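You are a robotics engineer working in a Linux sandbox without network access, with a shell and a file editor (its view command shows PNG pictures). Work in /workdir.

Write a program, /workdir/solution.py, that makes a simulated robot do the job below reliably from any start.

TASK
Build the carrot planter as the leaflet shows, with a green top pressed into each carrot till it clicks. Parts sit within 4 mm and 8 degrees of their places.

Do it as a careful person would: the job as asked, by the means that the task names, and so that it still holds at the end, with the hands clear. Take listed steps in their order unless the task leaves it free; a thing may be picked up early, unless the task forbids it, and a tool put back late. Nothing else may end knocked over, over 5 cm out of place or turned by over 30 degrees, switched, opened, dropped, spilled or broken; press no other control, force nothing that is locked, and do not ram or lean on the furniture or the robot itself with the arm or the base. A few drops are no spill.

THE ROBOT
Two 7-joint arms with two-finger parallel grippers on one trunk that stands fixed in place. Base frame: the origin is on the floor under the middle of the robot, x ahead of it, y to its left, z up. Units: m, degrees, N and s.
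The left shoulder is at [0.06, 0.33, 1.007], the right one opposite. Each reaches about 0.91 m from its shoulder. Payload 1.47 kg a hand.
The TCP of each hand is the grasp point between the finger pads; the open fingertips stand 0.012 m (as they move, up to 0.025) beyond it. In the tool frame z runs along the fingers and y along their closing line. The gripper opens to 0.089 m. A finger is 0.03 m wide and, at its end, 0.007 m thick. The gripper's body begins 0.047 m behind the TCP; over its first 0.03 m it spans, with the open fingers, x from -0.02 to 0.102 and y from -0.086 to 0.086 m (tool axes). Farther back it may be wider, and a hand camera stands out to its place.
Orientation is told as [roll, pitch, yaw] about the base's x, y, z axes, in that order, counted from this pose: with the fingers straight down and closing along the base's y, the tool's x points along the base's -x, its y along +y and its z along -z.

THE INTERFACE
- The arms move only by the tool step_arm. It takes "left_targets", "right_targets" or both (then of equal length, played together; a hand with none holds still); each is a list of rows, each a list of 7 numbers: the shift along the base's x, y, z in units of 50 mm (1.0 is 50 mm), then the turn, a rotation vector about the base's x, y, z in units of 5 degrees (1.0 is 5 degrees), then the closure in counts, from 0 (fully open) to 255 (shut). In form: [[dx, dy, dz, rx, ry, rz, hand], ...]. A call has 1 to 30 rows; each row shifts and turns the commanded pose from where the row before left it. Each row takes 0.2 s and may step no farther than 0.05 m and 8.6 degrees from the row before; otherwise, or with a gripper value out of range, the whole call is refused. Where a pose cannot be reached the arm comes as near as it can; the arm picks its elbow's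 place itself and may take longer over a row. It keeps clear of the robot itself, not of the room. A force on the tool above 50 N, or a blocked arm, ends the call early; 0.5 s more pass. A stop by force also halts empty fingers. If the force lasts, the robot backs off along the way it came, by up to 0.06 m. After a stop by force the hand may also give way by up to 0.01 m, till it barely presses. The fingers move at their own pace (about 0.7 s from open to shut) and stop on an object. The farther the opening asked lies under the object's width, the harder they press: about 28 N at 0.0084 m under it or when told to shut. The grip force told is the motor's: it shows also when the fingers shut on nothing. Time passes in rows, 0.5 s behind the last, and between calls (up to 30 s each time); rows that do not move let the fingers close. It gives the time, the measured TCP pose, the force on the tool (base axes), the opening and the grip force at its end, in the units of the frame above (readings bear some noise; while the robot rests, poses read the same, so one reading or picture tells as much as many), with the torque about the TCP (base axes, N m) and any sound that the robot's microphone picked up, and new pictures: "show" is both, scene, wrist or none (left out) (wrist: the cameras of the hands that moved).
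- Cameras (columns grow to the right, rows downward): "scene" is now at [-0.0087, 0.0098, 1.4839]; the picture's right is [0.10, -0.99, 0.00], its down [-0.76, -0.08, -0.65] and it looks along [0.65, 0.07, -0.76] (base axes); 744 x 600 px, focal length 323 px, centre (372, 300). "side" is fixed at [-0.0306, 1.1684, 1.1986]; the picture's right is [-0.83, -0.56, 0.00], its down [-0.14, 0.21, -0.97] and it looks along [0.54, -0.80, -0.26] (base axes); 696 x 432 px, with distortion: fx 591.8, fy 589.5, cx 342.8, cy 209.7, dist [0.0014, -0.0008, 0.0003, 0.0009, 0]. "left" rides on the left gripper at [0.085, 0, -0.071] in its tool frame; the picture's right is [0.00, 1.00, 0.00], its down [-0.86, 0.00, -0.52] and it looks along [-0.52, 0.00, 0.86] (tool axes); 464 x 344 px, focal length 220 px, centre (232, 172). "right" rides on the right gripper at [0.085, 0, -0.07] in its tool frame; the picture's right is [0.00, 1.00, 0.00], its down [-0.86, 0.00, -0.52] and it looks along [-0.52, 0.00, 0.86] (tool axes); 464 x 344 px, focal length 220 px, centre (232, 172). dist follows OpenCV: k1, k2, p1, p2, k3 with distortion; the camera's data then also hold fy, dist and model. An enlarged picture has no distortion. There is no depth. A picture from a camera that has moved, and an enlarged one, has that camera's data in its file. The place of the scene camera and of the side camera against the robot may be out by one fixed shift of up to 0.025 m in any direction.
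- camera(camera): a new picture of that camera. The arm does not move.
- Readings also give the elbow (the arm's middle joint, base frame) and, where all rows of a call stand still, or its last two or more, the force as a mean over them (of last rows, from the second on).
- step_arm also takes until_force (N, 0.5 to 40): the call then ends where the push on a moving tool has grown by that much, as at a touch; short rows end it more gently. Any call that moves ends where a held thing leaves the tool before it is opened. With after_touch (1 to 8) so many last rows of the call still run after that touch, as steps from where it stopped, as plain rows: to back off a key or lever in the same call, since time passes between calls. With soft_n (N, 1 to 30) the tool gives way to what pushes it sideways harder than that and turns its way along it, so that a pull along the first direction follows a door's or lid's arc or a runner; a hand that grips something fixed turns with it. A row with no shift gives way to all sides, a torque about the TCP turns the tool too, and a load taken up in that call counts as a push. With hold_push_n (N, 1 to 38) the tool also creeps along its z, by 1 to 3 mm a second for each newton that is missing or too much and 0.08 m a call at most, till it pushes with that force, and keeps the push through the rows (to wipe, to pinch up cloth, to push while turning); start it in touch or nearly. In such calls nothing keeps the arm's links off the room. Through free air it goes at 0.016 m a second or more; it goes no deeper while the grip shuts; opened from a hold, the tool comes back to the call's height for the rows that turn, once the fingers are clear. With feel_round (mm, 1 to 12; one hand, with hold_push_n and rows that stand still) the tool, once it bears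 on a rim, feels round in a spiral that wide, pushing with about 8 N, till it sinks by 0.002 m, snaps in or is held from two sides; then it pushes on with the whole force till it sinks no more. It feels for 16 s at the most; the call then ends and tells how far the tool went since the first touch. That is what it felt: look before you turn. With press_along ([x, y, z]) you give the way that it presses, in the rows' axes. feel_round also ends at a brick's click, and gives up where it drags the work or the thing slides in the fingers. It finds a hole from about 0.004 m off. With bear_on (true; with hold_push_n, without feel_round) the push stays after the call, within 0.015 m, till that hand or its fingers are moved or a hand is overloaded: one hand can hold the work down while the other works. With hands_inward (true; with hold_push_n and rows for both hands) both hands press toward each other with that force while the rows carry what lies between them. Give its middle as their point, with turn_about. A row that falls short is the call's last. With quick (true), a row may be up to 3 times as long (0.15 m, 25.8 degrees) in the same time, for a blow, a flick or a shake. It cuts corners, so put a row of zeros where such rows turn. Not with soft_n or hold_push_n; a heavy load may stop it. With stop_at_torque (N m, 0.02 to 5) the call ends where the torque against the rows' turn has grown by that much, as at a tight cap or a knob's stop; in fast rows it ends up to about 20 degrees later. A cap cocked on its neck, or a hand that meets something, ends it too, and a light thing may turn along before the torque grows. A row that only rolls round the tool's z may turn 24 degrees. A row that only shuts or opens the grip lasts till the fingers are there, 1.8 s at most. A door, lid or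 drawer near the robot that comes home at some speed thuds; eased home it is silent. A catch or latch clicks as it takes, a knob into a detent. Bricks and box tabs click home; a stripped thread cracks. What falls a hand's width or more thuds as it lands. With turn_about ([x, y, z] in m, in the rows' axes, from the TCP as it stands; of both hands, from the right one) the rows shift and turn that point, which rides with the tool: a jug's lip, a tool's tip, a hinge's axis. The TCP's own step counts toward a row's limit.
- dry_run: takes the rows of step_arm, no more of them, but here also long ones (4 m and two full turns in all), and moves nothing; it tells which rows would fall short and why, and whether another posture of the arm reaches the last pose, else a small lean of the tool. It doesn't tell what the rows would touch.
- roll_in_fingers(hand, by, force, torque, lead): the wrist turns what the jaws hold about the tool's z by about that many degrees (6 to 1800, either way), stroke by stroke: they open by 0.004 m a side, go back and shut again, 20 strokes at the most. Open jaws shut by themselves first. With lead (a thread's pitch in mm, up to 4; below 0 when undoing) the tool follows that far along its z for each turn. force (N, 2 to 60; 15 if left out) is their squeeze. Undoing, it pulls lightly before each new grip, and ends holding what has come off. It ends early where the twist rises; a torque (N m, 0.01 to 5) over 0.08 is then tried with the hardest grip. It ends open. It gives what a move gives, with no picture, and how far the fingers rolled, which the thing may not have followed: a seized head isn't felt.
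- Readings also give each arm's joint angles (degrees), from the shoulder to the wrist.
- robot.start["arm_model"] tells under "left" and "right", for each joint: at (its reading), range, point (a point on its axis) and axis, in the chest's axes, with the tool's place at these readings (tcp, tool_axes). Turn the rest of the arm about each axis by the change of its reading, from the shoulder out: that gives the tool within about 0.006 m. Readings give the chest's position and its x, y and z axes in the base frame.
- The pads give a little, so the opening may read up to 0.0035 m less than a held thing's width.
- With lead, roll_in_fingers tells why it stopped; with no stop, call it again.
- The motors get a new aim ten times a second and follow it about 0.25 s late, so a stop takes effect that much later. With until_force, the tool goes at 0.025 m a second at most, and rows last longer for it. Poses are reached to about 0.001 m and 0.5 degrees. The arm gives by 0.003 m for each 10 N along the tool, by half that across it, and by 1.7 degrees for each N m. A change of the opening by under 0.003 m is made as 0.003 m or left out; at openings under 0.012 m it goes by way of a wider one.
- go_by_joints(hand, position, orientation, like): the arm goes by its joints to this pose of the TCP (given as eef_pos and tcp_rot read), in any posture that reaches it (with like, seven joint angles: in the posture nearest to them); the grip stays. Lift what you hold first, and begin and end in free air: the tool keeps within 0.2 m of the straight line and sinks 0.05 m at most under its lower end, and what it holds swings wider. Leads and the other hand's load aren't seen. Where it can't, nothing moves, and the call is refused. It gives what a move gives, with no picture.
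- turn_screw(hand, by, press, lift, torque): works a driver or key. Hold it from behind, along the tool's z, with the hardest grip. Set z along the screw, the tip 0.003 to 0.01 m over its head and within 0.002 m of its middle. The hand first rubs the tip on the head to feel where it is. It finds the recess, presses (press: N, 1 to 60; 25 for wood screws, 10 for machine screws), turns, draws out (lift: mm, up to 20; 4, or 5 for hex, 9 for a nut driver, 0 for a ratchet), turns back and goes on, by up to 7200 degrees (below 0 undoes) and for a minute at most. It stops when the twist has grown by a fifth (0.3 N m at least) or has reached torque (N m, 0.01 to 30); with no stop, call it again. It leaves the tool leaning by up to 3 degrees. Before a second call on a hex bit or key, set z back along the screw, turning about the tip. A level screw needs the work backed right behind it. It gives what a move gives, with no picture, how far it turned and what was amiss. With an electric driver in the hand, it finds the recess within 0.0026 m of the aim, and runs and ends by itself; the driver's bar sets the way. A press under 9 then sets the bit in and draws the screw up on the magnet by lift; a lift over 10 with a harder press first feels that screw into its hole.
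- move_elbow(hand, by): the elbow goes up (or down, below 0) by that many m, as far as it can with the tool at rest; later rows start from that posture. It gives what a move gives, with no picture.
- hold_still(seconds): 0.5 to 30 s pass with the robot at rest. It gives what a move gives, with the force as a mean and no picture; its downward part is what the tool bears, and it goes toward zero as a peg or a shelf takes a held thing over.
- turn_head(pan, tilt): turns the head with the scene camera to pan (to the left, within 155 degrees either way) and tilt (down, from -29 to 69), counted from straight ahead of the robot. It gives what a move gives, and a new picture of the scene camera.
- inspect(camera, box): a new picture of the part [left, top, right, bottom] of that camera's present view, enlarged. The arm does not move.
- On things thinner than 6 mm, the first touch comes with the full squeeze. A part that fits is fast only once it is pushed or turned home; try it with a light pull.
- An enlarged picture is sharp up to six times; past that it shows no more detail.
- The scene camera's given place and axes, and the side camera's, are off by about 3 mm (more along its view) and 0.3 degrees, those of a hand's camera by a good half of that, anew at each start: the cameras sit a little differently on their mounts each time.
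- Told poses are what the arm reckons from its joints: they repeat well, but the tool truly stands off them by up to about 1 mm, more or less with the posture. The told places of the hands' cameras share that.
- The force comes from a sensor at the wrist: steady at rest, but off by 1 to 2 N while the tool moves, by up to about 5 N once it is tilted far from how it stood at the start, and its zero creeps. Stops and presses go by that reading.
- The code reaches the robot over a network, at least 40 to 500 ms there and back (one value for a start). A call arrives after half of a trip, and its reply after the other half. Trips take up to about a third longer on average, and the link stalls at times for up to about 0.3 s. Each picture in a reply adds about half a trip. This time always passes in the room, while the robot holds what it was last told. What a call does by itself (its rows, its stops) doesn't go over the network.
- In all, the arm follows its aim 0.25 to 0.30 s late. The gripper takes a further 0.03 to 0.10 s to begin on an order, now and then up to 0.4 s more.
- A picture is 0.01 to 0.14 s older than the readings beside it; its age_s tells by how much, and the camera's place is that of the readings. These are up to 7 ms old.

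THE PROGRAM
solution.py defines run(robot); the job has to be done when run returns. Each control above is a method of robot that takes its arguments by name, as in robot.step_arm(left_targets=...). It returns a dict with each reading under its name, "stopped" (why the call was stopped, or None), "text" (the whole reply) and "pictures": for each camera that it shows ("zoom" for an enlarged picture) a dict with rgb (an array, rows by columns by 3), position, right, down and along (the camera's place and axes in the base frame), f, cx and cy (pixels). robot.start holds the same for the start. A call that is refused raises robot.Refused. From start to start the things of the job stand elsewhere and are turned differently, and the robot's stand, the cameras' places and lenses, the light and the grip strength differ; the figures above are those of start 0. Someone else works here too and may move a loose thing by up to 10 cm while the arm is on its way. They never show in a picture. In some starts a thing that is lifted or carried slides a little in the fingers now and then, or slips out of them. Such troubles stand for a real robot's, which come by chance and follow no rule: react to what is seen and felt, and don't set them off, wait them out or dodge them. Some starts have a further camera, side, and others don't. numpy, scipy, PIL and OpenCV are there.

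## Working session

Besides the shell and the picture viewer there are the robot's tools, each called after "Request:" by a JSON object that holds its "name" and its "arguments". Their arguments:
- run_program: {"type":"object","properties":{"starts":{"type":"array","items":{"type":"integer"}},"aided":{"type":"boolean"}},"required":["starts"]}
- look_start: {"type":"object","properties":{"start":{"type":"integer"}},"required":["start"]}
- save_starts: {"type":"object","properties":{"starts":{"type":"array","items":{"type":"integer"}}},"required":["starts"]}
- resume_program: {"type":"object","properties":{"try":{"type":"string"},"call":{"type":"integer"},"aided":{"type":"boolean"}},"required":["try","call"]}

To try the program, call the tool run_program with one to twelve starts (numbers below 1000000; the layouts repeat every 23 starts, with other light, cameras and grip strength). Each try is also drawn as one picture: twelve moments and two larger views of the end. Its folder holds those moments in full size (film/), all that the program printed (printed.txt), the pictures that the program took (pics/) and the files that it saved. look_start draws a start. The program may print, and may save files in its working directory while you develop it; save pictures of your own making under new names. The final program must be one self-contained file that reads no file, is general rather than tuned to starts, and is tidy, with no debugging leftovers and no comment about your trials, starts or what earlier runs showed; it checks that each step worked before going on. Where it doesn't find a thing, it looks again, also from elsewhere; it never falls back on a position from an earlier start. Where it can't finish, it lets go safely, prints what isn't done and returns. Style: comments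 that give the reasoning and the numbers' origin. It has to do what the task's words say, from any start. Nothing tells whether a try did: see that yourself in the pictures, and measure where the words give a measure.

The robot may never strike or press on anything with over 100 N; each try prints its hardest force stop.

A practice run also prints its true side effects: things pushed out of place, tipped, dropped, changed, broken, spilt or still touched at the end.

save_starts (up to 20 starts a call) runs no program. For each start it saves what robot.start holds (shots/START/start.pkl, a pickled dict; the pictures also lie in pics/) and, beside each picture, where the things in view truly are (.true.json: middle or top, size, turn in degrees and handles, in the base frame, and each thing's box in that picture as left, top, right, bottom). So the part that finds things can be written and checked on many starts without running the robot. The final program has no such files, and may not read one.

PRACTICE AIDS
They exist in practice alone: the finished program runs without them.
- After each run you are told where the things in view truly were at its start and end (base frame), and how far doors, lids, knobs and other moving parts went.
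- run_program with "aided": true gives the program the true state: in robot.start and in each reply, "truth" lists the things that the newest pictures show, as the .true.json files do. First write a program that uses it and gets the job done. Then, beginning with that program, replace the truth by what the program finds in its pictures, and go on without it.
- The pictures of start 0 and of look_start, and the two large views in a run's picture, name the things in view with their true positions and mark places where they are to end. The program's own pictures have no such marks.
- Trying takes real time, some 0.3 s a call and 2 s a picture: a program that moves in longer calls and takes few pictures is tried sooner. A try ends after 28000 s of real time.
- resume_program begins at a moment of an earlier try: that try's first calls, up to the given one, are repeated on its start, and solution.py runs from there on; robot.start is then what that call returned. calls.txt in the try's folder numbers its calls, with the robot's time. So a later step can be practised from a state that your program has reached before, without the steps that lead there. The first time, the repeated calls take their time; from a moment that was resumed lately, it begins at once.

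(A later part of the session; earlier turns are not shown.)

```bash
cd /workdir && cat src/40_vision.py
```

```text
# ----------------------------------------------------------------------------------------------------------
# Seeing: shapes are laid over the edges in the pictures
# ----------------------------------------------------------------------------------------------------------

def spread(shift, degrees):
    """Covariance of a pose correction, from its standard deviations."""
    return np.diag(np.concatenate([np.ones(3) * shift, np.ones(3) * np.radians(degrees)]) ** 2)


class View:
    """A picture with its camera's pose (x right, y down, z ahead) and the solids of room and robot."""

    def __init__(self, picture, T, cover, balance=1.0):
        self.rgb = cv2.GaussianBlur(np.asarray(picture["rgb"] * balance, np.float32), (0, 0), 0.8) + 1
        self.f, self.centre = picture["f"], np.array([picture["cx"], picture["cy"]])
        self.size = np.array(self.rgb.shape[1::-1])
        self.T, self.cover = T, cover

    @property
    def eye(self):
        return self.T[:3, 3]

    def project(self, points):
        """Pixels of the points, and how many pixels a millimetre makes at each."""
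        local = (points - self.eye) @ self.T[:3, :3]
        scale = self.f / np.maximum(local[..., 2], 1.0)
        return self.centre + local[..., :2] * scale[..., None], scale

    def sparse(self):
        """Every other pixel: colours, rays, and how far each gets to room or robot, table, mat and wood."""
        pixels = grid(*[np.arange(1, size, 2) for size in self.size])
        rays = unit((pixels.reshape(-1, 2) - self.centre) / self.f @ self.T[:3, :2].T + self.T[:3, 2])
        groups = [self.cover] + np.split(KIT.solids, [1, 2])
        return self.sample(pixels), rays, [first_hit(self.eye, rays, group) for group in groups]

    def holds(self, pixels):
        return np.all((pixels > 4) & (pixels < self.size - 4), -1)

    def shows(self, points, solids):
        return self.holds(self.project(points)[0]) & ~hidden(points, self.eye, np.concatenate([solids, self.cover]))

    def sample(self, grid):
        """Colours at a grid of pixel places, red first. Pixel centres lie at the halves."""
        colours = cv2.remap(self.rgb, (grid - 0.5).astype(np.float32), None, cv2.INTER_LINEAR,
                            borderMode=cv2.BORDER_REPLICATE)
        return np.moveaxis(colours, -1, 0)


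def outlines(view, shape, T):
    """For each convex piece, the corners on its outline and their pixels."""
    for piece in shape.pieces:
        points = apply(T, piece)
        pixels = view.project(points)[0]
        order = cv2.convexHull(pixels.astype(np.float32), returnPoints=False)[:, 0]
        yield points[order], pixels[order]


def expected_edges(view, shape, T, solids):
    """Points where the view should show an edge of the shape, the edges' normals, and which are outline."""
    marks = shape.marks @ T[:3, :3].T
    marks[:, 0] += T[:3, 3]
    marks = marks[np.sum(unit(view.eye - marks[:, 0]) * marks[:, 2], 1) > 0.2]
    points, tangents = [marks[:, 0]], [marks[:, 1]]
    loops = list(outlines(view, shape, T))
    for loop, pixels in loops:
        lengths = np.linalg.norm(np.roll(pixels, -1, 0) - pixels, axis=1) + 1e-9
        ends = np.cumsum(lengths)
        arc = np.arange(2, ends[-1], max(4, 1.2 * view.project(loop)[1].mean(), ends[-1] / 240))
        i = np.searchsorted(ends, arc)
        sides = (np.roll(loop, -1, 0) - loop)[i]
        along = loop[i] + sides * (1 - (ends[i] - arc) / lengths[i])[:, None]
        outer, spots = np.ones(len(i), bool), view.project(along)[0]
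        for _, other in loops:
            if other is not pixels:
                normals = unit((np.roll(other, -1, 0) - other)[:, ::-1] * (1, -1))
                outer &= (spots @ normals.T - np.sum(other * normals, 1)).max(1) > 1.5
        points.append(along[outer])
        tangents.append(unit(sides[outer]))
    points, tangents = np.vstack(points), np.vstack(tangents)
    seen = np.flatnonzero(view.shows(points, solids))
    seen = seen[::len(seen) // 700 + 1]
    direction = view.project(points[seen] + 0.1 * tangents[seen])[0] - view.project(points[seen])[0]
    return points[seen], unit(direction[:, ::-1] * (1, -1)), seen >= len(marks)


def found_edges(view, pixels, normals, reach, colour, coloured):
    """The strongest colour steps across each expected edge: their offsets in pixels and strengths (0 to 1).

    `coloured` tells, from 0 to 1, how far a step has to lead out of the given colour in order to count.
    """
    offsets = np.arange(-reach - 4, reach + 4.1, 0.5)
    grid = pixels[:, None] + offsets[:, None] * normals[:, None]
    sideways = (normals[:, ::-1] * (1, -1))[:, None]
    profile = sum(view.sample(grid + k * sideways) for k in (-1.5, 0, 1.5)) / 3
    step = np.linalg.norm(np.roll(profile, -2, 2) - np.roll(profile, 2, 2), axis=0)
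    grain = 3 + 1.5 * np.percentile(step, 30)
    before, after = np.roll(step, 1, 1), np.roll(step, -1, 1)
    strength = ((step >= before) & (step > after)) * np.maximum(0, 1 - grain / (step + 1e-6))
    if np.any(coloured):
        member = colour(*profile)
        inside = np.maximum(np.roll(member, 4, 1), np.roll(member, 8, 1))
        outside = np.minimum(np.roll(member, -4, 1), np.roll(member, -8, 1))
        strength *= 1 - coloured[:, None] * (1 - ramp(inside - outside, 0, 0.6))
    strength[:, np.abs(offsets) > reach] = 0
    exact = offsets + 0.25 * (before - after) / np.minimum(before - 2 * step + after, -1e-3)
    best = np.argsort(-strength, 1)[:, :int(3 + reach / 8)]
    return np.take_along_axis(exact, best, 1), np.take_along_axis(strength, best, 1)


def fit(shape, T, views, solids, prior, pivot=None, doubt=None, rounds=3):
    """Moves a shape from T until its edges lie on those in the views.

    `prior` is the covariance of the correction about `pivot`, and `doubt` how widely to search, if that is
    less. Since a neighbouring edge is easily taken for the right one, many first guesses are followed and
    the one that explains the most edges wins. Returns the pose, its covariance, and the share of the
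    expected edges that were found.
    """
    pivot = apply(T, shape.middle) if pivot is None else pivot
    doubt = prior if doubt is None else doubt
    stiffness, total, share, covariance = inv(prior), np.zeros(6), 0.0, prior
    # Orange and green stand out against everything; white is also the leaflet's colour.
    trust = {CARROT: 1.0, TOP: 1.0, SIDE_PANEL: 0.4, END_PANEL: 0.4}.get(shape, 0.0)
    for _ in range(rounds):
        spots, slopes, offsets, strengths, noise = [], [], [], [], []
        for view in views:
            points, normals, outline = expected_edges(view, shape, T, solids)
            if len(points) < 6:
                continue
            pixels, scale = view.project(points)
            depthwise = -np.sum(normals * (pixels - view.centre), 1) / view.f
            shift = scale[:, None] * np.column_stack([normals, depthwise]) @ view.T[:3, :3].T
            slope = np.hstack([shift, np.cross(points - pivot, shift)])
            reach = int(np.clip(4 + 3 * np.sqrt(np.sum(slope @ doubt * slope, 1)).mean(), 5, 72))
            offset, strength = found_edges(view, pixels, normals, reach, trust and shape.colours[0], trust * outline)
            padding = ((0, 0), (0, 12 - offset.shape[1]))
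            spots.append(points)
            slopes.append(slope)
            offsets.append(np.pad(offset, padding))
            strengths.append(np.pad(strength, padding))
            noise.append(np.hypot(0.7, 0.2 * scale))
        if not slopes:
            return T, covariance, 0.0
        slope, offset, strength, noise = map(np.concatenate, (slopes, offsets, strengths, noise))
        used = max(1, np.count_nonzero(strength.any(0)))
        offset, strength = offset[:, :used], strength[:, :used]
        play = np.sqrt(np.sum(slope @ doubt * slope, 1))
        count = int(np.clip(8 * np.mean(play / noise), 4, 80))
        steps = np.random.default_rng(0).normal(size=(count, 6)) @ np.linalg.cholesky(doubt).T
        steps[0] = 0
        for narrowing in (0.7, 0.5, 0.35, 0.25, 0.15, 0.08, 0.03, 0, 0):
            width = np.hypot(narrowing * play, noise)
            miss = offset - (steps @ slope.T)[..., None]
            match = strength / (1 + (miss / width[:, None]) ** 2 / 3) ** 2
            nearest = match.argmax(2)[..., None]
            miss, match = (np.take_along_axis(a, nearest, 2)[..., 0] for a in (miss, match))
            # Neighbouring points err together, so each counts for a third of a measurement.
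            weight = match / width ** 2 / 3
            normal = (slope.T * weight[:, None]) @ slope + stiffness
            pull = (weight * miss) @ slope - (total + steps) @ stiffness
            steps += np.linalg.solve(normal, pull[..., None])[..., 0]
        best = np.argmax(match.sum(1) - 0.5 * np.sum((total + steps) @ stiffness * (total + steps), 1))
        T = pose(pivot) @ nudge(steps[best]) @ pose(-pivot) @ T
        pivot, total = pivot + steps[best, :3], total + steps[best]
        covariance, share = inv(normal[best]), np.mean(match[best] > 0.2)
        doubt = doubt / (25 if share > 0.6 else 3) + covariance
    if shape is SIGN:
        # The sign's board looks the same either way up, so half of the share goes to the stem. Wood grain passes
        # for up to a fifth of its edges; a stem that is out of sight is rated a little above that.
        stem = match[best, apply(inv(T), np.vstack(spots))[:, 2] < 80] > 0.2
        share = (share + (stem.sum() + 3) / (len(stem) + 10)) / 2
    return T, covariance, share


class Calibration:
    """Where the robot stands in the kit's frame and how its cameras sit, as one Kalman filter.

    The starting errors are the stated ones: up to 25 mm for the scene camera, about 2 mm for the hands'.
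    """

    def __init__(self):
        # Only the mat's height is taken as known; the kit is searched for all around this point.
        self.base = inv(pose((650, 60, 748)))
        self.mounts = {camera: np.eye(4) for camera in CAMERAS}
        sizes = [spread((200, 200, 3), (0.03, 0.03, 20)), spread(12, 0.4), spread(2, 0.2), spread(2, 0.2)]
        self.covariance = np.diag(np.concatenate([np.diag(size) for size in sizes]))
        self.wood = {camera: WOOD[None] for camera in CAMERAS}

    def balance(self, camera):
        """The gains that give the kit's wood its usual colour, leaving out what was overexposed."""
        seen = self.wood[camera]
        return WOOD / np.median(seen[seen[:, 0] <= max(250, np.percentile(seen[:, 0], 15))], 0)

    def learn_colour(self, camera, view, solids):
        spots = np.vstack([RANDOM.uniform((x - a, y - b, z), (x + a, y + b, z), (int(a * b / 30), 3))
                           for x, y, a, b, z in BLOCKS])
        colours, before = view.sample(view.project(spots)[0][None])[:, 0].T, self.balance(camera)
        self.wood[camera] = np.vstack([self.wood[camera], colours[view.shows(spots, solids)] / before])
        view.rgb *= self.balance(camera) / before

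    def camera_pose(self, camera, picture):
        told = pose(1000 * np.array(picture["position"]), axes(picture["along"], picture["right"]))
        return self.base @ told @ self.mounts[camera]

    def register(self, camera, view, solids, learn=False, doubt=None):
        """Corrects the view's pose by the kit's edges in it and returns the share of them that was found.

        With `learn` the filter takes the correction in.
        """
        effect = np.zeros((6, 24))
        effect[:, :6] = np.eye(6)
        effect[:3, 3:6] = np.cross(np.eye(3), view.eye).T
        i = 6 + 6 * CAMERAS.index(camera)
        effect[:, i:i + 6] = np.kron(np.eye(2), view.T[:3, :3])
        # An arm stands off its told pose by up to 1 mm, differently in each posture.
        prior = effect @ self.covariance @ effect.T + (spread(0.3, 0.03) if camera == "scene" else spread(0.5, 0.08))
        seen, covariance, share = fit(KIT, np.eye(4), [view], solids, prior, view.eye, doubt, 4 if learn else 2)
        if share > 0.5:
            corrected = inv(seen) @ view.T
            change = np.concatenate([corrected[:3, 3] - view.eye, Rotation.from_matrix(seen[:3, :3].T).as_rotvec()])
            view.T = corrected
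            if learn:
                self.learn_colour(camera, view, solids)
                gain = self.covariance @ effect.T @ inv(prior)
                self.covariance = self.covariance - gain @ (prior - covariance) @ gain.T
                steps = (gain @ change).reshape(4, 6)
                self.base = nudge(steps[0]) @ self.base
                for name, step in zip(CAMERAS, steps[1:]):
                    self.mounts[name] = self.mounts[name] @ nudge(step)
        return share


def grid(xs, ys):
    return np.stack(np.meshgrid(xs, ys), -1)


def find_mat(view):
    """The kit's rough pose, from the pattern that the bluish mat makes among the wood."""
    plane = np.pad(grid(np.arange(-600, 500, 4.0), np.arange(-900, 900, 4.0)), ((0, 0), (0, 0), (0, 1)))
    r, _, b = view.sample(view.project(plane)[0])
    bluish = np.clip(6 * (b - r) / (b + r + 10) + 0.3, -1, 1)
    bluish *= view.shows(plane.reshape(-1, 3), ROOM[:0]).reshape(bluish.shape)
    window, results = plane[90:-90, 55:-70], []
    for yaw in range(-25, 26):
        local = window.reshape(-1, 3) @ rot(EZ, yaw)
        mat, table = (np.all(np.abs(local[:, :2] - s[:2, 3]) < s[:2, 4], 1) for s in (MAT, TABLE))
        mat[mat] = ~hidden(local[mat], view.eye @ rot(EZ, yaw), KIT.solids)
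        pattern = (2.0 * mat - table).reshape(window.shape[:2])
        scores = cv2.matchTemplate(bluish.astype(np.float32), pattern.astype(np.float32), cv2.TM_CCORR_NORMED)
        row, column = np.unravel_index(scores.argmax(), scores.shape)
        results.append((pose(plane[row, column] - window[0, 0], rot(EZ, yaw)), scores.max()))
    return max(results, key=lambda result: result[1])[0]


def find_leaflet(view):
    """The leaflet's pose behind the mat: about where the picture is paler inside its rim than outside."""
    sheets = [apply(LEAN, [(0, y * (210 + out), z) for y, z in ((-1, 200), (-1, 5 - out), (1, 5 - out), (1, 200))])
              for out in (-5, 5)]
    rims = np.array([np.linspace(sheet[:-1], sheet[1:], 25).reshape(-1, 3) for sheet in sheets])
    spots = np.pad(grid(np.arange(80, 190, 3), np.arange(-150, 150, 3)), ((0, 0), (0, 0), (0, 1))).reshape(-1, 3)
    results = []
    for yaw in range(-15, 16):
        r, _, b = view.sample(view.project(spots[:, None] + TABLE_Z * EZ + rims.reshape(-1, 3) @ rot(EZ, -yaw))[0])
        scores = np.clip(np.subtract(*np.split(b / r, 2, 1)), 0, 0.15).mean(1)
        results.append((pose(spots[scores.argmax()] + TABLE_Z * EZ, rot(EZ, yaw)), scores.max()))
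    rough = max(results, key=lambda result: result[1])[0]
    return fit(LEAFLET, rough, [view], KIT.solids, spread((7, 7, 0.01), (0.01, 0.01, 1.5)), rough[:3, 3])[0]


def colour_weight(colour, colours, behind):
    """What each pixel says for (up to 1) or against (down to -1) a thing of some colour.

    `behind` numbers what the pixel would show otherwise: room or robot, table, mat, wood, then other parts.
    The colour counts for nothing before the first of these, nor before whatever mostly has it anyway.
    """
    member, telling = colour(*colours), 1
    usual = np.bincount(behind.ravel(), member.ravel(), 3) / np.maximum(np.bincount(behind.ravel(), None, 3), 1)
    usual[0] = 1
    if colour is black:
        # Shadows on the mat are black too. The sign's lettering belongs to its face, and from afar makes it grey.
        member, usual[2], telling = cv2.morphologyEx(member, cv2.MORPH_CLOSE, np.ones((5, 5))), 1, wooden(*colours)
    if colour is white:
        # White in deep shade takes on the colour of the wood around it.
        telling = 1 - shade(*colours)
    return member * ramp(usual[behind], 0.6, 0.25) - (1 - member) * telling


class Evidence:
    """What the colours in some views say for or against a kind of part at any pose, given the other parts."""

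    def __init__(self, kind, views, others):
        self.kind, self.maps, spots = kind, [], [np.zeros((0, 4))]
        for view in views:
            colours, rays, depths = view.sparse
            depths = np.array(depths + [first_hit(view.eye, rays, solids) for solids in others])
            behind, depth = depths.argmin(0), depths.min(0)
            # The mat's rim is as brown as the table.
            behind = (behind - (behind == 2) * (view.eye[2] + depth * rays[:, 2] < -0.5)).reshape(colours[0].shape)
            weights = np.array([colour_weight(colour, colours, behind) for colour in kind.colours])
            stress = 1
            if kind in (CARROT, TOP):
                # Where two carrots or tops touch, the rim of their patch tells more than its inside.
                inside = cv2.GaussianBlur(kind.colours[0](*colours), (0, 0), 1.5 * view.f / np.median(depth))
                stress = 1.6 - 1.2 * inside * (weights > 0)
            self.maps.append((view, np.float32([weights, weights * stress]), depth.reshape(behind.shape)))
            for coat, weight in enumerate(weights):
                sure = np.flatnonzero(cv2.erode(weight, np.ones((3, 3))) > 0.3)
                sure = sure[RANDOM.random(len(sure)) < (depth[sure] / view.f) ** 2]
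                points = view.eye + rays[sure] * (depth[sure] - RANDOM.exponential(25, len(sure)))[:, None]
                spots.append(np.column_stack([points, np.full(len(sure), coat)]))
        self.spots = np.vstack(spots)

    def votes(self, points, coats, normals=None, rim=False):
        """The evidence at each point, summed over the views that have it in sight, and the most it could be."""
        total, most = np.zeros((2, *points.shape[:-1]))
        for view, weights, depth in self.maps:
            pixels, toward = view.project(points)[0], view.eye - points
            seen = view.holds(pixels)
            if seen.any():
                distance = np.sqrt(np.einsum("...i,...i", toward, toward))
                column, row = np.moveaxis(np.clip(pixels, 0, view.size - 2).astype(int) // 2, -1, 0)
                seen &= distance < depth[row, column] + 3
                if normals is not None:
                    seen = seen * np.maximum(np.einsum("...i,...i", normals, toward), 0) / distance
                total, most = total + seen * weights[int(rim), coats, row, column], most + seen
        return total, most

    def weigh(self, poses, rim=False):
        """The same for the part at each pose, summed over its surface."""
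        points, normals = (rows @ poses[..., :3, :3].swapaxes(-1, -2) for rows in self.kind.skin)
        if white in self.kind.colours:
            # A face that looks down or to the back wall takes on the table's colour.
            normals *= (normals @ (EZ - EX) > 0)[..., None]
        return np.sum(self.votes(points + poses[..., None, :3, 3], self.kind.coats, normals, rim), -1)

    def score(self, poses, leniency):
        """The evidence, less a price for reaching into the table or hovering above it.

        Rough guesses need some `leniency`, or they would lose against those that are out of sight.
        """
        points = self.kind.points @ poses[..., :3, :3].swapaxes(-1, -2) + poses[..., None, :3, 3]
        lowest = np.min(points[..., 2] - ground(points), -1)
        total, most = self.weigh(poses, True)
        return total + leniency * most - np.where(lowest < 0, -2 * lowest, 0.15 * lowest)

    def distinct(self, poses, scores, count):
        """The best poses, without those whose two ends lie close to a better one's."""
        poses = poses[np.argsort(-scores)[:4 * count]]
        ends = np.hstack([poses[:, :3, 3], poses[:, :3, 3] + poses[:, :3, :3] @ (2 * self.kind.middle)])
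        return poses[~np.tril(cdist(ends, ends) < 12, -1).any(1)][:count]

    def guesses(self):
        """A few likely poses: random ones at coloured spots, bettered by ever smaller random steps.

        The spots around them are used up, so that another call looks elsewhere.
        """
        kind, count = self.kind, 2500
        if len(self.spots) < 5:
            return []
        R = rot(EZ, RANDOM.uniform(0, 360, count)) @ RANDOM.choice(kind.rests, count)
        points, coats = self.spots[:, :3], self.spots[:, 3].astype(int)
        odds = 2 ** self.votes(points, coats)[0].clip(max=2)
        chosen = RANDOM.choice(len(odds), count, p=odds / odds.sum())
        centres = np.array([kind.skin[0][kind.coats == coat].mean(0) for coat in range(len(kind.colours))])
        poses = pose(points[chosen], R) @ pose(-centres[coats[chosen]])
        scores = self.score(poses, 0.8)
        for count, size in zip(np.geomspace(120, 16, 16).astype(int), np.geomspace(9, 1, 16)):
            poses = self.distinct(poses, scores, count)
            steps = RANDOM.normal(size=(len(poses) * 12, 2, 3)) * size * RANDOM.random((len(poses) * 12, 2, 1))
            steps[::12] = 0
            turns = Rotation.from_rotvec(steps[:, 1] * 2 / min(kind.radius, 60)).as_matrix()
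            poses = poses[:, None] @ kind.at(kind.middle + steps[:, 0], turns).reshape(-1, 12, 4, 4)
            scores = self.score(poses, 0.09 * size)
            poses, scores = poses[np.arange(len(poses)), scores.argmax(1)], scores.max(1)
        poses = self.distinct(poses, scores, 6)
        self.spots = self.spots[cdist(points, np.vstack([apply(T, centres) for T in poses])).min(1) > 35]
        return poses


def ground(points, margin=0):
    """The height of mat or table under the points, with the mat taken to be wider by a margin."""
    return np.where(np.all(np.abs(points[..., :2] - MAT[:2, 3]) < MAT[:2, 4] + margin, -1), 0, TABLE_Z)


def bedded(T):
    """The pose near T in which a top lies flat on the ground."""
    flat = TOP.at(apply(T, TOP.middle), spin(2, np.arctan2(T[1, 2], T[0, 2])) @ TOP.rests[0])
    points = apply(flat, TOP.corners)
    return raised(flat, np.max(ground(points) - points[:, 2]))


def search(kind, views, others, hints):
    """The pose of a part of this kind that is none of the others (given by their solids), or None.

    The `hints` are tried first. Both the edges and the colours have to agree; of the sign's two colours only
    one stands out at a time. Before the leaflet no colour stands out, so a hint also holds if nearly all of its
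    edges are found and the colours say little against it.
    """
    evidence, solids = Evidence(kind, views, others), np.concatenate([KIT.solids, *others])
    results, prior = [], spread((6, 6, 3), 10)
    # On the table's wood the sign's edges are faint, and only they tell on which side of the board the stem is.
    least, turns = (0.48, [np.eye(4), pose(212 * EZ, rot(EX, 180))]) if kind is SIGN else (0.55, [np.eye(4)])
    for guesses in itertools.chain([hints], (evidence.guesses() for _ in range(4))):
        for guess, turn in itertools.product(guesses, turns):
            rough, _, share = fit(kind, guess @ turn, views, solids, prior, doubt=spread(2, 120 / kind.radius))
            if share > 0.35:
                T, _, share = fit(kind, rough, views, solids, prior, doubt=spread(kind.radius / 30, 1))
                total, most = evidence.weigh(T)
                if (share > least and total > max(5 / share, 0.25 * most / len(kind.colours))
                        or guesses is hints and share > 0.85 and total > 5 - 0.2 * most):
                    results.append((share if kind is SIGN else total * share, share, T))
        if results:
            break
    else:
        return None
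    _, share, T = max(results, key=lambda result: result[0])
    if kind is TOP:
        # Its soft outline tells little about a top's slope. If it fits nearly as well lying flat, then it does.
        flat, _, flat_share = fit(kind, bedded(T), views, solids, spread((3, 3, 0.2), (0.3, 0.3, 5)))
        return flat if flat_share > share - 0.085 else T
    return T
```

```bash
cd /workdir && cat src/30_models.py src/55_find.py
```

```text
# ----------------------------------------------------------------------------------------------------------
# The kit and its parts. All sizes were measured in enlarged pictures taken from several sides.
# ----------------------------------------------------------------------------------------------------------

def rectangle(x, y, half_x, half_y, z):
    return np.array([(x + a * half_x, y + b * half_y, z) for a, b in ((-1, -1), (1, -1), (1, 1), (-1, 1))], float)


def circle(x, y, radius, z, corners=20):
    a = np.arange(corners) * 2 * np.pi / corners
    return np.column_stack([x + radius * np.cos(a), y + radius * np.sin(a), np.full(corners, z)])


def turned(profile):
    """Corners of a convex lathe shape, from its (z, radius) pairs."""
    return np.vstack([circle(0, 0, radius, z, 32) for z, radius in profile])


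def slab(outline, half_x):
    """Corners of a flat convex piece, from its (y, z) outline."""
    return np.array([(x, y, z) for y, z in outline for x in (-half_x, half_x)], float)


def corners(solid):
    return apply(solid[:, :4], np.array(list(itertools.product((-1, 1), repeat=3))) * solid[:3, 4])


def surface(pieces, count):
    """Random points on the outside of convex pieces, and their normals."""
    hulls = [ConvexHull(piece) for piece in pieces]
    triangles = np.vstack([hull.points[hull.simplices] for hull in hulls])
    areas = np.linalg.norm(np.cross(*np.diff(triangles, axis=1).swapaxes(0, 1)), axis=1)
    chosen = RANDOM.choice(len(areas), count, p=areas / areas.sum())
    points = np.einsum("ni,nij->nj", RANDOM.dirichlet(np.ones(3), count), triangles[chosen])
    normals = np.vstack([hull.equations[:, :3] for hull in hulls])[chosen]
    outside = np.all([((points + 0.3 * normals) @ hull.equations[:, :3].T + hull.equations[:, 3]).max(1) > 0
                      for hull in hulls], 0)
    return points[outside], normals[outside]


def evenly(rows, count):
    """So many of the rows, each as far as can be from those before."""
    chosen, distance = [0], np.inf
    while len(chosen) < count:
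        distance = np.minimum(distance, np.linalg.norm(rows - rows[chosen[-1]], axis=1))
        chosen.append(distance.argmax())
    return rows[chosen]


class Shape:
    """A thing as solids (to keep clear of), convex pieces (its outline) and closed lines on its faces."""

    def __init__(self, solids, pieces, lines):
        self.solids, self.pieces = np.array(solids), pieces
        marks = []
        for line, facing in lines:
            for a, b in zip(line, np.roll(line, -1, 0)):
                length = np.linalg.norm(b - a)
                count = max(1, int(length / (2.5 if length < 40 else 7)))
                marks += [(a + (b - a) * (i + 0.5) / count, unit(b - a), facing) for i in range(count)]
        self.marks = np.array(marks, float).reshape(-1, 3, 3)


TABLE_Z, BASE_Z, POST_Z, SOCKET_Z, RACK_Z = -8.0, 16.0, 82.0, 40.0, 10.0
MIDDLE_Y, SOCKET_Y = 20.0, -147.0
HOLE_YS = 42.0 * np.arange(-2, 3)
TABLE = box((-295, 560), (-625, 625), (-70, TABLE_Z))
MAT = box((-245, 85), (-410, 410), (-30, 0))
# Fixed blocks as (x, y, half x, half y, top): the base, its socket for the sign, the racks of the side and end
# panels, the sign's stand, and the two blocks with spare holes for tops and carrots.
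BLOCKS = [(0, 0, 50, 175, BASE_Z), (0, SOCKET_Y, 13.9, 13.9, SOCKET_Z), (-115, 0, 34.7, 125.3, RACK_Z),
          (-130, 290, 15.7, 72.2, RACK_Z), (45, -290, 17.7, 17.7, 22), (-77.5, -305, 50.4, 77.9, 12),
          (7.5, 305, 55, 82.4, 32)]


def kit_shape():
    solids = [TABLE, MAT] + [box((x - a, x + a), (y - b, y + b), (-20, z)) for x, y, a, b, z in BLOCKS]
    lines = [rectangle(*sizes) for sizes in BLOCKS + [(-80, 0, 165, 410, 0), (0, SOCKET_Y, 5.6, 5.6, SOCKET_Z)]]
    lines += [circle(0, MIDDLE_Y + y, 6.05, BASE_Z) for y in HOLE_YS]
    for (x, y, _, _, z), radius in zip(BLOCKS[-2:], (3.9, 10.55)):
        lines += [circle(x + 32.5 * (-1) ** i, y + 30 * i, radius, z) for i in range(-2, 3)]
    post = [(15, 112), (22.35, 112), (22.35, 117.1), (29.65, 117.1), (29.65, 112), (37, 112), (37, 134), (15, 134),
            (15, 126.65), (20.05, 126.65), (20.05, 119.35), (15, 119.35)]
    for a, b in itertools.product((-1, 1), repeat=2):
        solids.append(block((26 * a, MIDDLE_Y + 123 * b, POST_Z / 2), (11, 11, POST_Z / 2)))
        lines.append(np.array([(a * x, MIDDLE_Y + b * y, POST_Z) for x, y in post]))
    solids += [box((-232, -172), (y - 5, y + 5), (0, 12)) for y in (-105, 105)]
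    return Shape(solids, [], [(line, EZ) for line in lines])


KIT = kit_shape()
# The leaflet is an A3 card with a printed frame. It leans back on a prop; its origin is on the table below it.
LEAN = pose(R=rot(EY, 30))
LEAFLET = Shape([*placed(LEAN, box((-1.5, 10), (-212, 212), (3, 310))[None]),
                 box((3, 185), (-212, 212), (-5, 4)), box((90, 185), (-150, 150), (0, 150))], [],
                [(apply(LEAN, [(0, -y, low), (0, y, low), (0, y, high), (0, -y, high)]), -LEAN[:3, 0])
                 for y, low, high in ((210, 6.5, 306.5), (201, 14, 275))])
# The table stands in a corner, with a second table on its left.
ROOM = np.array([box((-2000, 1000), (-900, -606), (-800, 2000)), box((540, 900), (-900, 2000), (-800, 2000)),
                 box((-80, 560), (625, 2000), (-70, 10)), box((-80, 560), (800, 2000), (0, 120))])


def ramp(value, low, high):
    return np.clip((value - low) / (high - low), 0, 1)


# Colour classes, from 0 to 1. Each camera is first balanced so that the kit's wood reads as WOOD.
WOOD = np.array([175, 147, 103])


def orange(r, g, b):
    """Shaded wood is nearly as saturated as a carrot, but yellower; an overexposed carrot is yellower too."""
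    return ramp(g / r - 0.15 * ramp(g, 100, 140), 0.66, 0.58) * ramp(b / g, 0.56, 0.44) * ramp(r, 45, 75)


def green(r, g, b):
    return ramp(g / (np.maximum(r, b) + 3), 1.15, 1.4)


def white(r, g, b):
    """Bluer than the table, brighter and less blue than the mat."""
    return ramp(b / r, 0.74, 0.82) * ramp(b / r - r / 500, 0.88, 0.78) * ramp(r, 65, 95)


def shade(r, g, b):
    return ramp(r, 105, 80) * ramp(b / r, 1, 0.9)


def brown(r, g, b):
    """The soil board is duller than a carrot, and redder in hue (0.5 to 0.65) than the wood (up to 0.42)."""
    return ramp((r - g) / np.maximum(r - b, 1), 0.42, 0.48) * ramp(r - b, 6, 14) * ramp(r - b, 100, 80)


def black(r, g, b):
    return ramp(np.maximum(r, np.maximum(g, b)), 60, 35)


def wooden(r, g, b):
    return ramp(b / r, 0.8, 0.7) * ramp(r, 40, 60) * ramp(np.abs(g / r - 0.8), 0.22, 0.14)


class Kind(Shape):
    """A sort of part. Its frame is the kit's when it is built in, with the origin at the middle of its foot.

    `same` are the turns about its middle that leave it looking the same, `rests` the ways it may lie about,
    and `paint` tells which of the `colours` a point of its surface has, or -1 where there is a hole.
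    """

    def __init__(self, name, colours, solids, pieces, lines, same, rests, paint=lambda x, y, z: 0 * x):
        super().__init__(solids, pieces, lines)
        self.name, self.colours, self.rests = name, colours, np.array(rests)
        self.corners = np.vstack(pieces)
        self.middle = EZ * self.corners[:, 2].max() / 2
        self.radius = np.linalg.norm(self.corners - self.middle, axis=1).max()
        self.same = np.array([self.at(self.middle, R) for R in [np.eye(3)] + same])
        points, normals = surface(pieces, 6000)
        self.points = evenly(points, 40)
        # Patches of the surface: their middles, their normals scaled by their areas, and their colours.
        samples = np.column_stack([points, 5 * normals, 1000 * paint(*points.T)])[paint(*points.T) >= 0]
        patches, labels = kmeans2(samples, evenly(samples, 140), minit="matrix")
        middles, normals, areas = patches[:, :3], patches[:, 3:6] / 5, 160 * np.bincount(labels) / len(labels)
        self.skin = middles - 0.5 * normals, normals * areas[:, None]
        self.coats = np.round(patches[:, 6] / 1000).astype(int)

    def at(self, middle, R):
        return pose(middle - R @ self.middle, R)


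def panel_kind(name, half, rests):
    """A white board, 6 by 54 mm in section, whose edges are chamfered by 1.5 mm at the top and the foot."""
    rims = [rectangle(0, 0, 3 - cut, half - cut, z) for cut, z in ((1.2, 0), (0, 1.5), (0, 52.5), (1.2, 54))]
    faces = [(np.array([(3 * x, y, z) for y, z in ((-half, 1.5), (half, 1.5), (half, 52.5), (-half, 52.5))]), x * EX)
             for x in (-1, 1)]
    return Kind(name, [white], [box((-3, 3), (-half, half), (0, 54))], [np.vstack(rims)], faces, HALF_TURNS, rests)


def soil_kind():
    solids = [box((-29, 29), (-111.1, 111.1), (0, 8)), box((-14, 14), (-129, 129), (0, 8))]
    side = np.array([(14, -129), (14, -111.1), (29, -111.1), (29, 111.1), (14, 111.1), (14, 129)])
    lines = [(line, facing) for z, facing in ((0, -EZ), (8, EZ))
             for line in [np.column_stack([np.vstack([side, -side]), np.full(12, z)])]
             + [circle(0, y, 14.75, z, 24) for y in HOLE_YS]]
    return Kind("soil board", [brown], solids, [corners(s) for s in solids], lines, HALF_TURNS, [UPRIGHT, FLAT],
                lambda x, y, z: -1 * (np.hypot(x, y - HOLE_YS[:, None]).min(0) < 15))


def carrot_kind():
    heights, radii = np.transpose(CARROT_PROFILE)
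    solids = [block(z * EZ, (0, 0, 2), np.interp(z, heights, radii)) for z in (5, 13, 22, 32, 43, 55, 68, 82)]
    solids.append(block(93 * EZ, (4.5, 4.5, 0), 7))
    crown = [(circle(0, 0, radius, 100), EZ) for radius in (3.8, radii[-1])]
    return Kind("carrot", [orange], solids, [turned(CARROT_PROFILE)], crown, [], [rot(EY, 85), UPRIGHT, rot(EY, 180)])


def top_kind():
    side = np.array([(0, 13), (5.3, 13), (9.2, 20), (13.2, 30), (15.4, 39), (16, 45), (15.3, 49), (13.6, 50.6),
                     (11.5, 49.7), (8.5, 46.3), (5.4, 41.5), (0, 28)])
    middle = np.array([(5.3, 13), (5.4, 41.5), (4.3, 50), (2.7, 56), (1.2, 59.3), (0, 60)])
    leaves = [side, side * (-1, 1), np.vstack([middle, middle * (-1, 1)])]
    pieces = [turned([(0, 2.6), (1, 3.5), (10, 3.5)]), turned([(10, 7), (13, 7)])] + [slab(leaf, 4) for leaf in leaves]
    solids = [rod(3.5 * EZ, 10 * EZ, 3.5), block(11.5 * EZ, (5, 5, 0), 1.8), box((-4, 4), (-4.5, 4.5), (13, 60))]
    solids += [block((0, 7.6 * y, 32.5), (2, 2.6, 16.5), 2, rot(EX, -17 * y)) for y in (-1, 1)]
    return Kind("top", [green], solids, pieces, [], HALF_TURNS[2:], [rot(EY, 93), UPRIGHT, rot(EX, 74)])


def sign_kind():
    solids = [box((-5, 5), (-5, 5), (0, 86)), box((-5, 5), (-36, 36), (85, 127))]
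    faces = [(np.array([(5 * x, y, z) for y, z in ((-33, 88), (33, 88), (33, 124), (-33, 124))]), x * EX)
             for x in (-1, 1)]
    return Kind("sign", [wooden, black], solids, [corners(s) for s in solids], faces, HALF_TURNS[2:], [FLAT, UPRIGHT],
                lambda x, y, z: (np.abs(y) < 33) & (np.abs(z - 106) < 18))


HALF_TURNS = [rot(axis, 180) for axis in np.eye(3)]
UPRIGHT, FLAT = np.eye(3), rot(EY, 90)
CARROT_PROFILE = [(0, 2.3), (1.2, 3.2), (8, 5), (17, 6.95), (25, 8.45), (35, 10.05), (45, 11.4), (55, 12.55),
                  (65, 13.4), (75, 14.05), (83, 14.4), (88, 14.5), (92, 14.1), (95, 13.35), (98, 11.9), (100, 9.9)]
SIDE_PANEL = panel_kind("side panel", 116, [UPRIGHT, FLAT])
END_PANEL = panel_kind("end panel", 19.4, [UPRIGHT, FLAT, rot(EX, 30), rot(EX, 60), rot(EX, 90)])
SOIL, CARROT, TOP, SIGN = soil_kind(), carrot_kind(), top_kind(), sign_kind()

# Where the parts belong, in the leaflet's order. A carrot's tip ends 8 mm down a hole of the base.
PLACES = {SIDE_PANEL: [pose((x, MIDDLE_Y, BASE_Z)) for x in (26, -26)],
          END_PANEL: [pose((0, MIDDLE_Y + y, BASE_Z), rot(EZ, 90)) for y in (-123, 123)],
          SOIL: [pose((0, MIDDLE_Y, BASE_Z + 54))],
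          CARROT: [pose((0, MIDDLE_Y + y, 8)) for y in HOLE_YS],
          TOP: [pose((0, MIDDLE_Y + y, 98)) for y in HOLE_YS],
          SIGN: [pose((0, SOCKET_Y, BASE_Z))]}
# The slots of the racks. They are looked at first, and count only if the pictures show the part there.
SLOTS = {SIDE_PANEL: [(-92, 0, 0), (-138, 0, 0)], END_PANEL: [(-130, 250, 0), (-130, 330, 0)],
         SOIL: [(-202.3, 0, 12)], SIGN: [(45, -290, 0)]}


# ----------------------------------------------------------------------------------------------------------
# Finding the kit and the parts
# ----------------------------------------------------------------------------------------------------------

# Spots on the table for each hand to look at, and from where: every corner is seen from two sides.
VANTAGES = {"left": [((-60, 110, 30), (-0.4, 0.1, 1)), ((90, 320, 20), (-0.1, -0.3, 1)),
                     ((40, 400, 20), (-0.1, 0.6, 1)), ((-130, 340, 20), (-0.3, 0.3, 1))],
            "right": [((-20, -70, 30), (-0.2, -0.2, 1)), ((50, -270, 30), (-0.1, 0.55, 1)),
                      ((50, -320, 30), (-0.1, -0.45, 1)), ((-120, -320, 20), (-0.3, 0, 1))]}


def find_kit(rig):
    """Fixes the kit's frame from the scene camera, turning the head until it shows the mat; then the leaflet."""
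    for pan, tilt in ((0, 50), (-20, 50), (20, 50), (0, 35), (-10, 60), (10, 42)):
        rig.calibration = Calibration()
        picture = rig.lenses["scene"] = rig.call("turn_head", pan=pan, tilt=tilt)["pictures"]["scene"]
        rig.calibration.base = inv(find_mat(rig.view("scene", picture))) @ rig.calibration.base
        if rig.calibration.register("scene", rig.view("scene", picture), rig.scenery(), True, spread(7, 0.6)) > 0.65:
            break
    else:
        raise Setback("the kit isn't seen")
    for hand in HANDS:
        rig.photograph(hand, learn=True)
    # While the arms get out of the view, the leaflet is taken to stand all along the mat's far edge.
    rig.room = np.concatenate([ROOM] + [placed(pose((88, y, TABLE_Z)), LEAFLET.solids) for y in (-150, 150)])
    for hand in HANDS:
        rig.rest(hand)
    rig.room = ROOM
    leaflet = find_leaflet(rig.photograph("scene", rectangle(170, 0, 80, 370, 100)))
    rig.room = np.concatenate([ROOM, placed(leaflet, LEAFLET.solids)])


def survey(rig, scatter):
    """Views of the whole table from many sides, which also teach the calibration. `scatter` varies them."""
    views = []
    for hand in HANDS:
        rig.rest(OTHER[hand])
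        rig.jaws(hand, FULL_OPENING)
        for spot, side in VANTAGES[hand]:
            spot, side = (spot, side) + scatter * RANDOM.normal(size=(2, 3)) * [(40, 70, 0), (0.25, 0.3, 0)]
            if rig.aim_camera(hand, spot[None], 270, lambda outward: angle(outward, side) / 5):
                views.append(rig.photograph(hand, learn=True))
    rig.rest(HANDS[-1])
    return views + [rig.photograph("scene", rectangle(-40, y, 240, 130, 0), True) for y in (380, 0, -380)]


def look_at(rig, cameras, points):
    """Enlarged views of the points from those of the cameras that have some of them in sight."""
    return [rig.photograph(camera, points) for camera in cameras
            if rig.outlook(camera).shows(points, KIT.solids).mean() > 0.15]


def filled_place(part):
    """The place in which a part sits within the task's 4 mm and 8 degrees, or None.

    A carrot's turn about its length doesn't matter. Nor does a top's until it is pressed its last 2 mm home.
    """
    for place in [] if part.T is None else PLACES[part.kind]:
        tilt = min(difference(part.T, place @ turn)[1] for turn in part.kind.same)
        if part.kind is CARROT or part.kind is TOP and not part.clicked:
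            tilt = angle(part.T[:3, 2], EZ)
        if tilt < 8 and np.linalg.norm(part.middle - apply(place, part.kind.middle)) < 4 + 2 * (part.kind is TOP):
            return place
    return None


def open_places(rig):
    """The places still to be filled, in the leaflet's order.

    Of one kind the farthest from the shoulders comes first, so that no part has to go between two others.
    """
    shoulders = apply(rig.calibration.base, list(SHOULDER.values()))
    return [(kind, place) for kind, places in PLACES.items()
            for place in sorted(places, key=lambda place: -np.linalg.norm(shoulders - place[:3, 3], axis=1).min())
            if not rig.occupant(place)]


def likely_poses(rig, part):
    """Where to look for a part first. One that was lost may have dropped into a slot, or into its place."""
    if part.T is not None:
        return [part.T]
    kind, place = open_places(rig)[0]
    turns = pose(R=rot(EZ, np.arange(0, 180, 30 if kind is TOP else 180)))
    return [pose(slot) for slot in SLOTS.get(part.kind, ())] + [place @ turn for turn in turns if kind is part.kind]


def take_stock(rig, scatter):
    """Finds all parts that aren't known to be built in.

    A part that is seen nowhere else, and that no close look has missed, is still where it was, but hidden.
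    """
    views = survey(rig, scatter)
    for part in sorted((part for part in rig.parts if part.place is None), key=lambda part: part.T is None):
        found = search(part.kind, views, rig.others(part), likely_poses(rig, part))
        stocked(part, found)
        if found is not None or part.doubtful:
            part.T = found
        part.place, part.doubtful = filled_place(part), False


def recognise(rig, part, views, prior, expected):
    """Checks in close views that a part is about where it is expected, and refines its pose."""
    T, _, share = fit(part.kind, expected, views, rig.scenery(part), prior)
    total, most = Evidence(part.kind, views, rig.others(part)).weigh(T)
    note(f"seen {len(views)}v {total:.0f}/{most:.0f}", part, T, share)
    if share < 0.5 or total < -0.3 * most:
        return False
    part.T = T
    return True


def confirm(rig, part, views, expected, slack=2.0):
    """Counts a part as built in only if the views show it in a place."""
    part.place = filled_place(part) if recognise(rig, part, views, spread(slack, slack), expected) else None
    if part.place is None:
        # A top keeps the benefit of the doubt, since the jaws that press it will feel whether it is there.
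        part.clicked, part.doubtful = False, part.kind is not TOP
        raise Setback(f"the {part.kind.name} isn't seen in its place")
```

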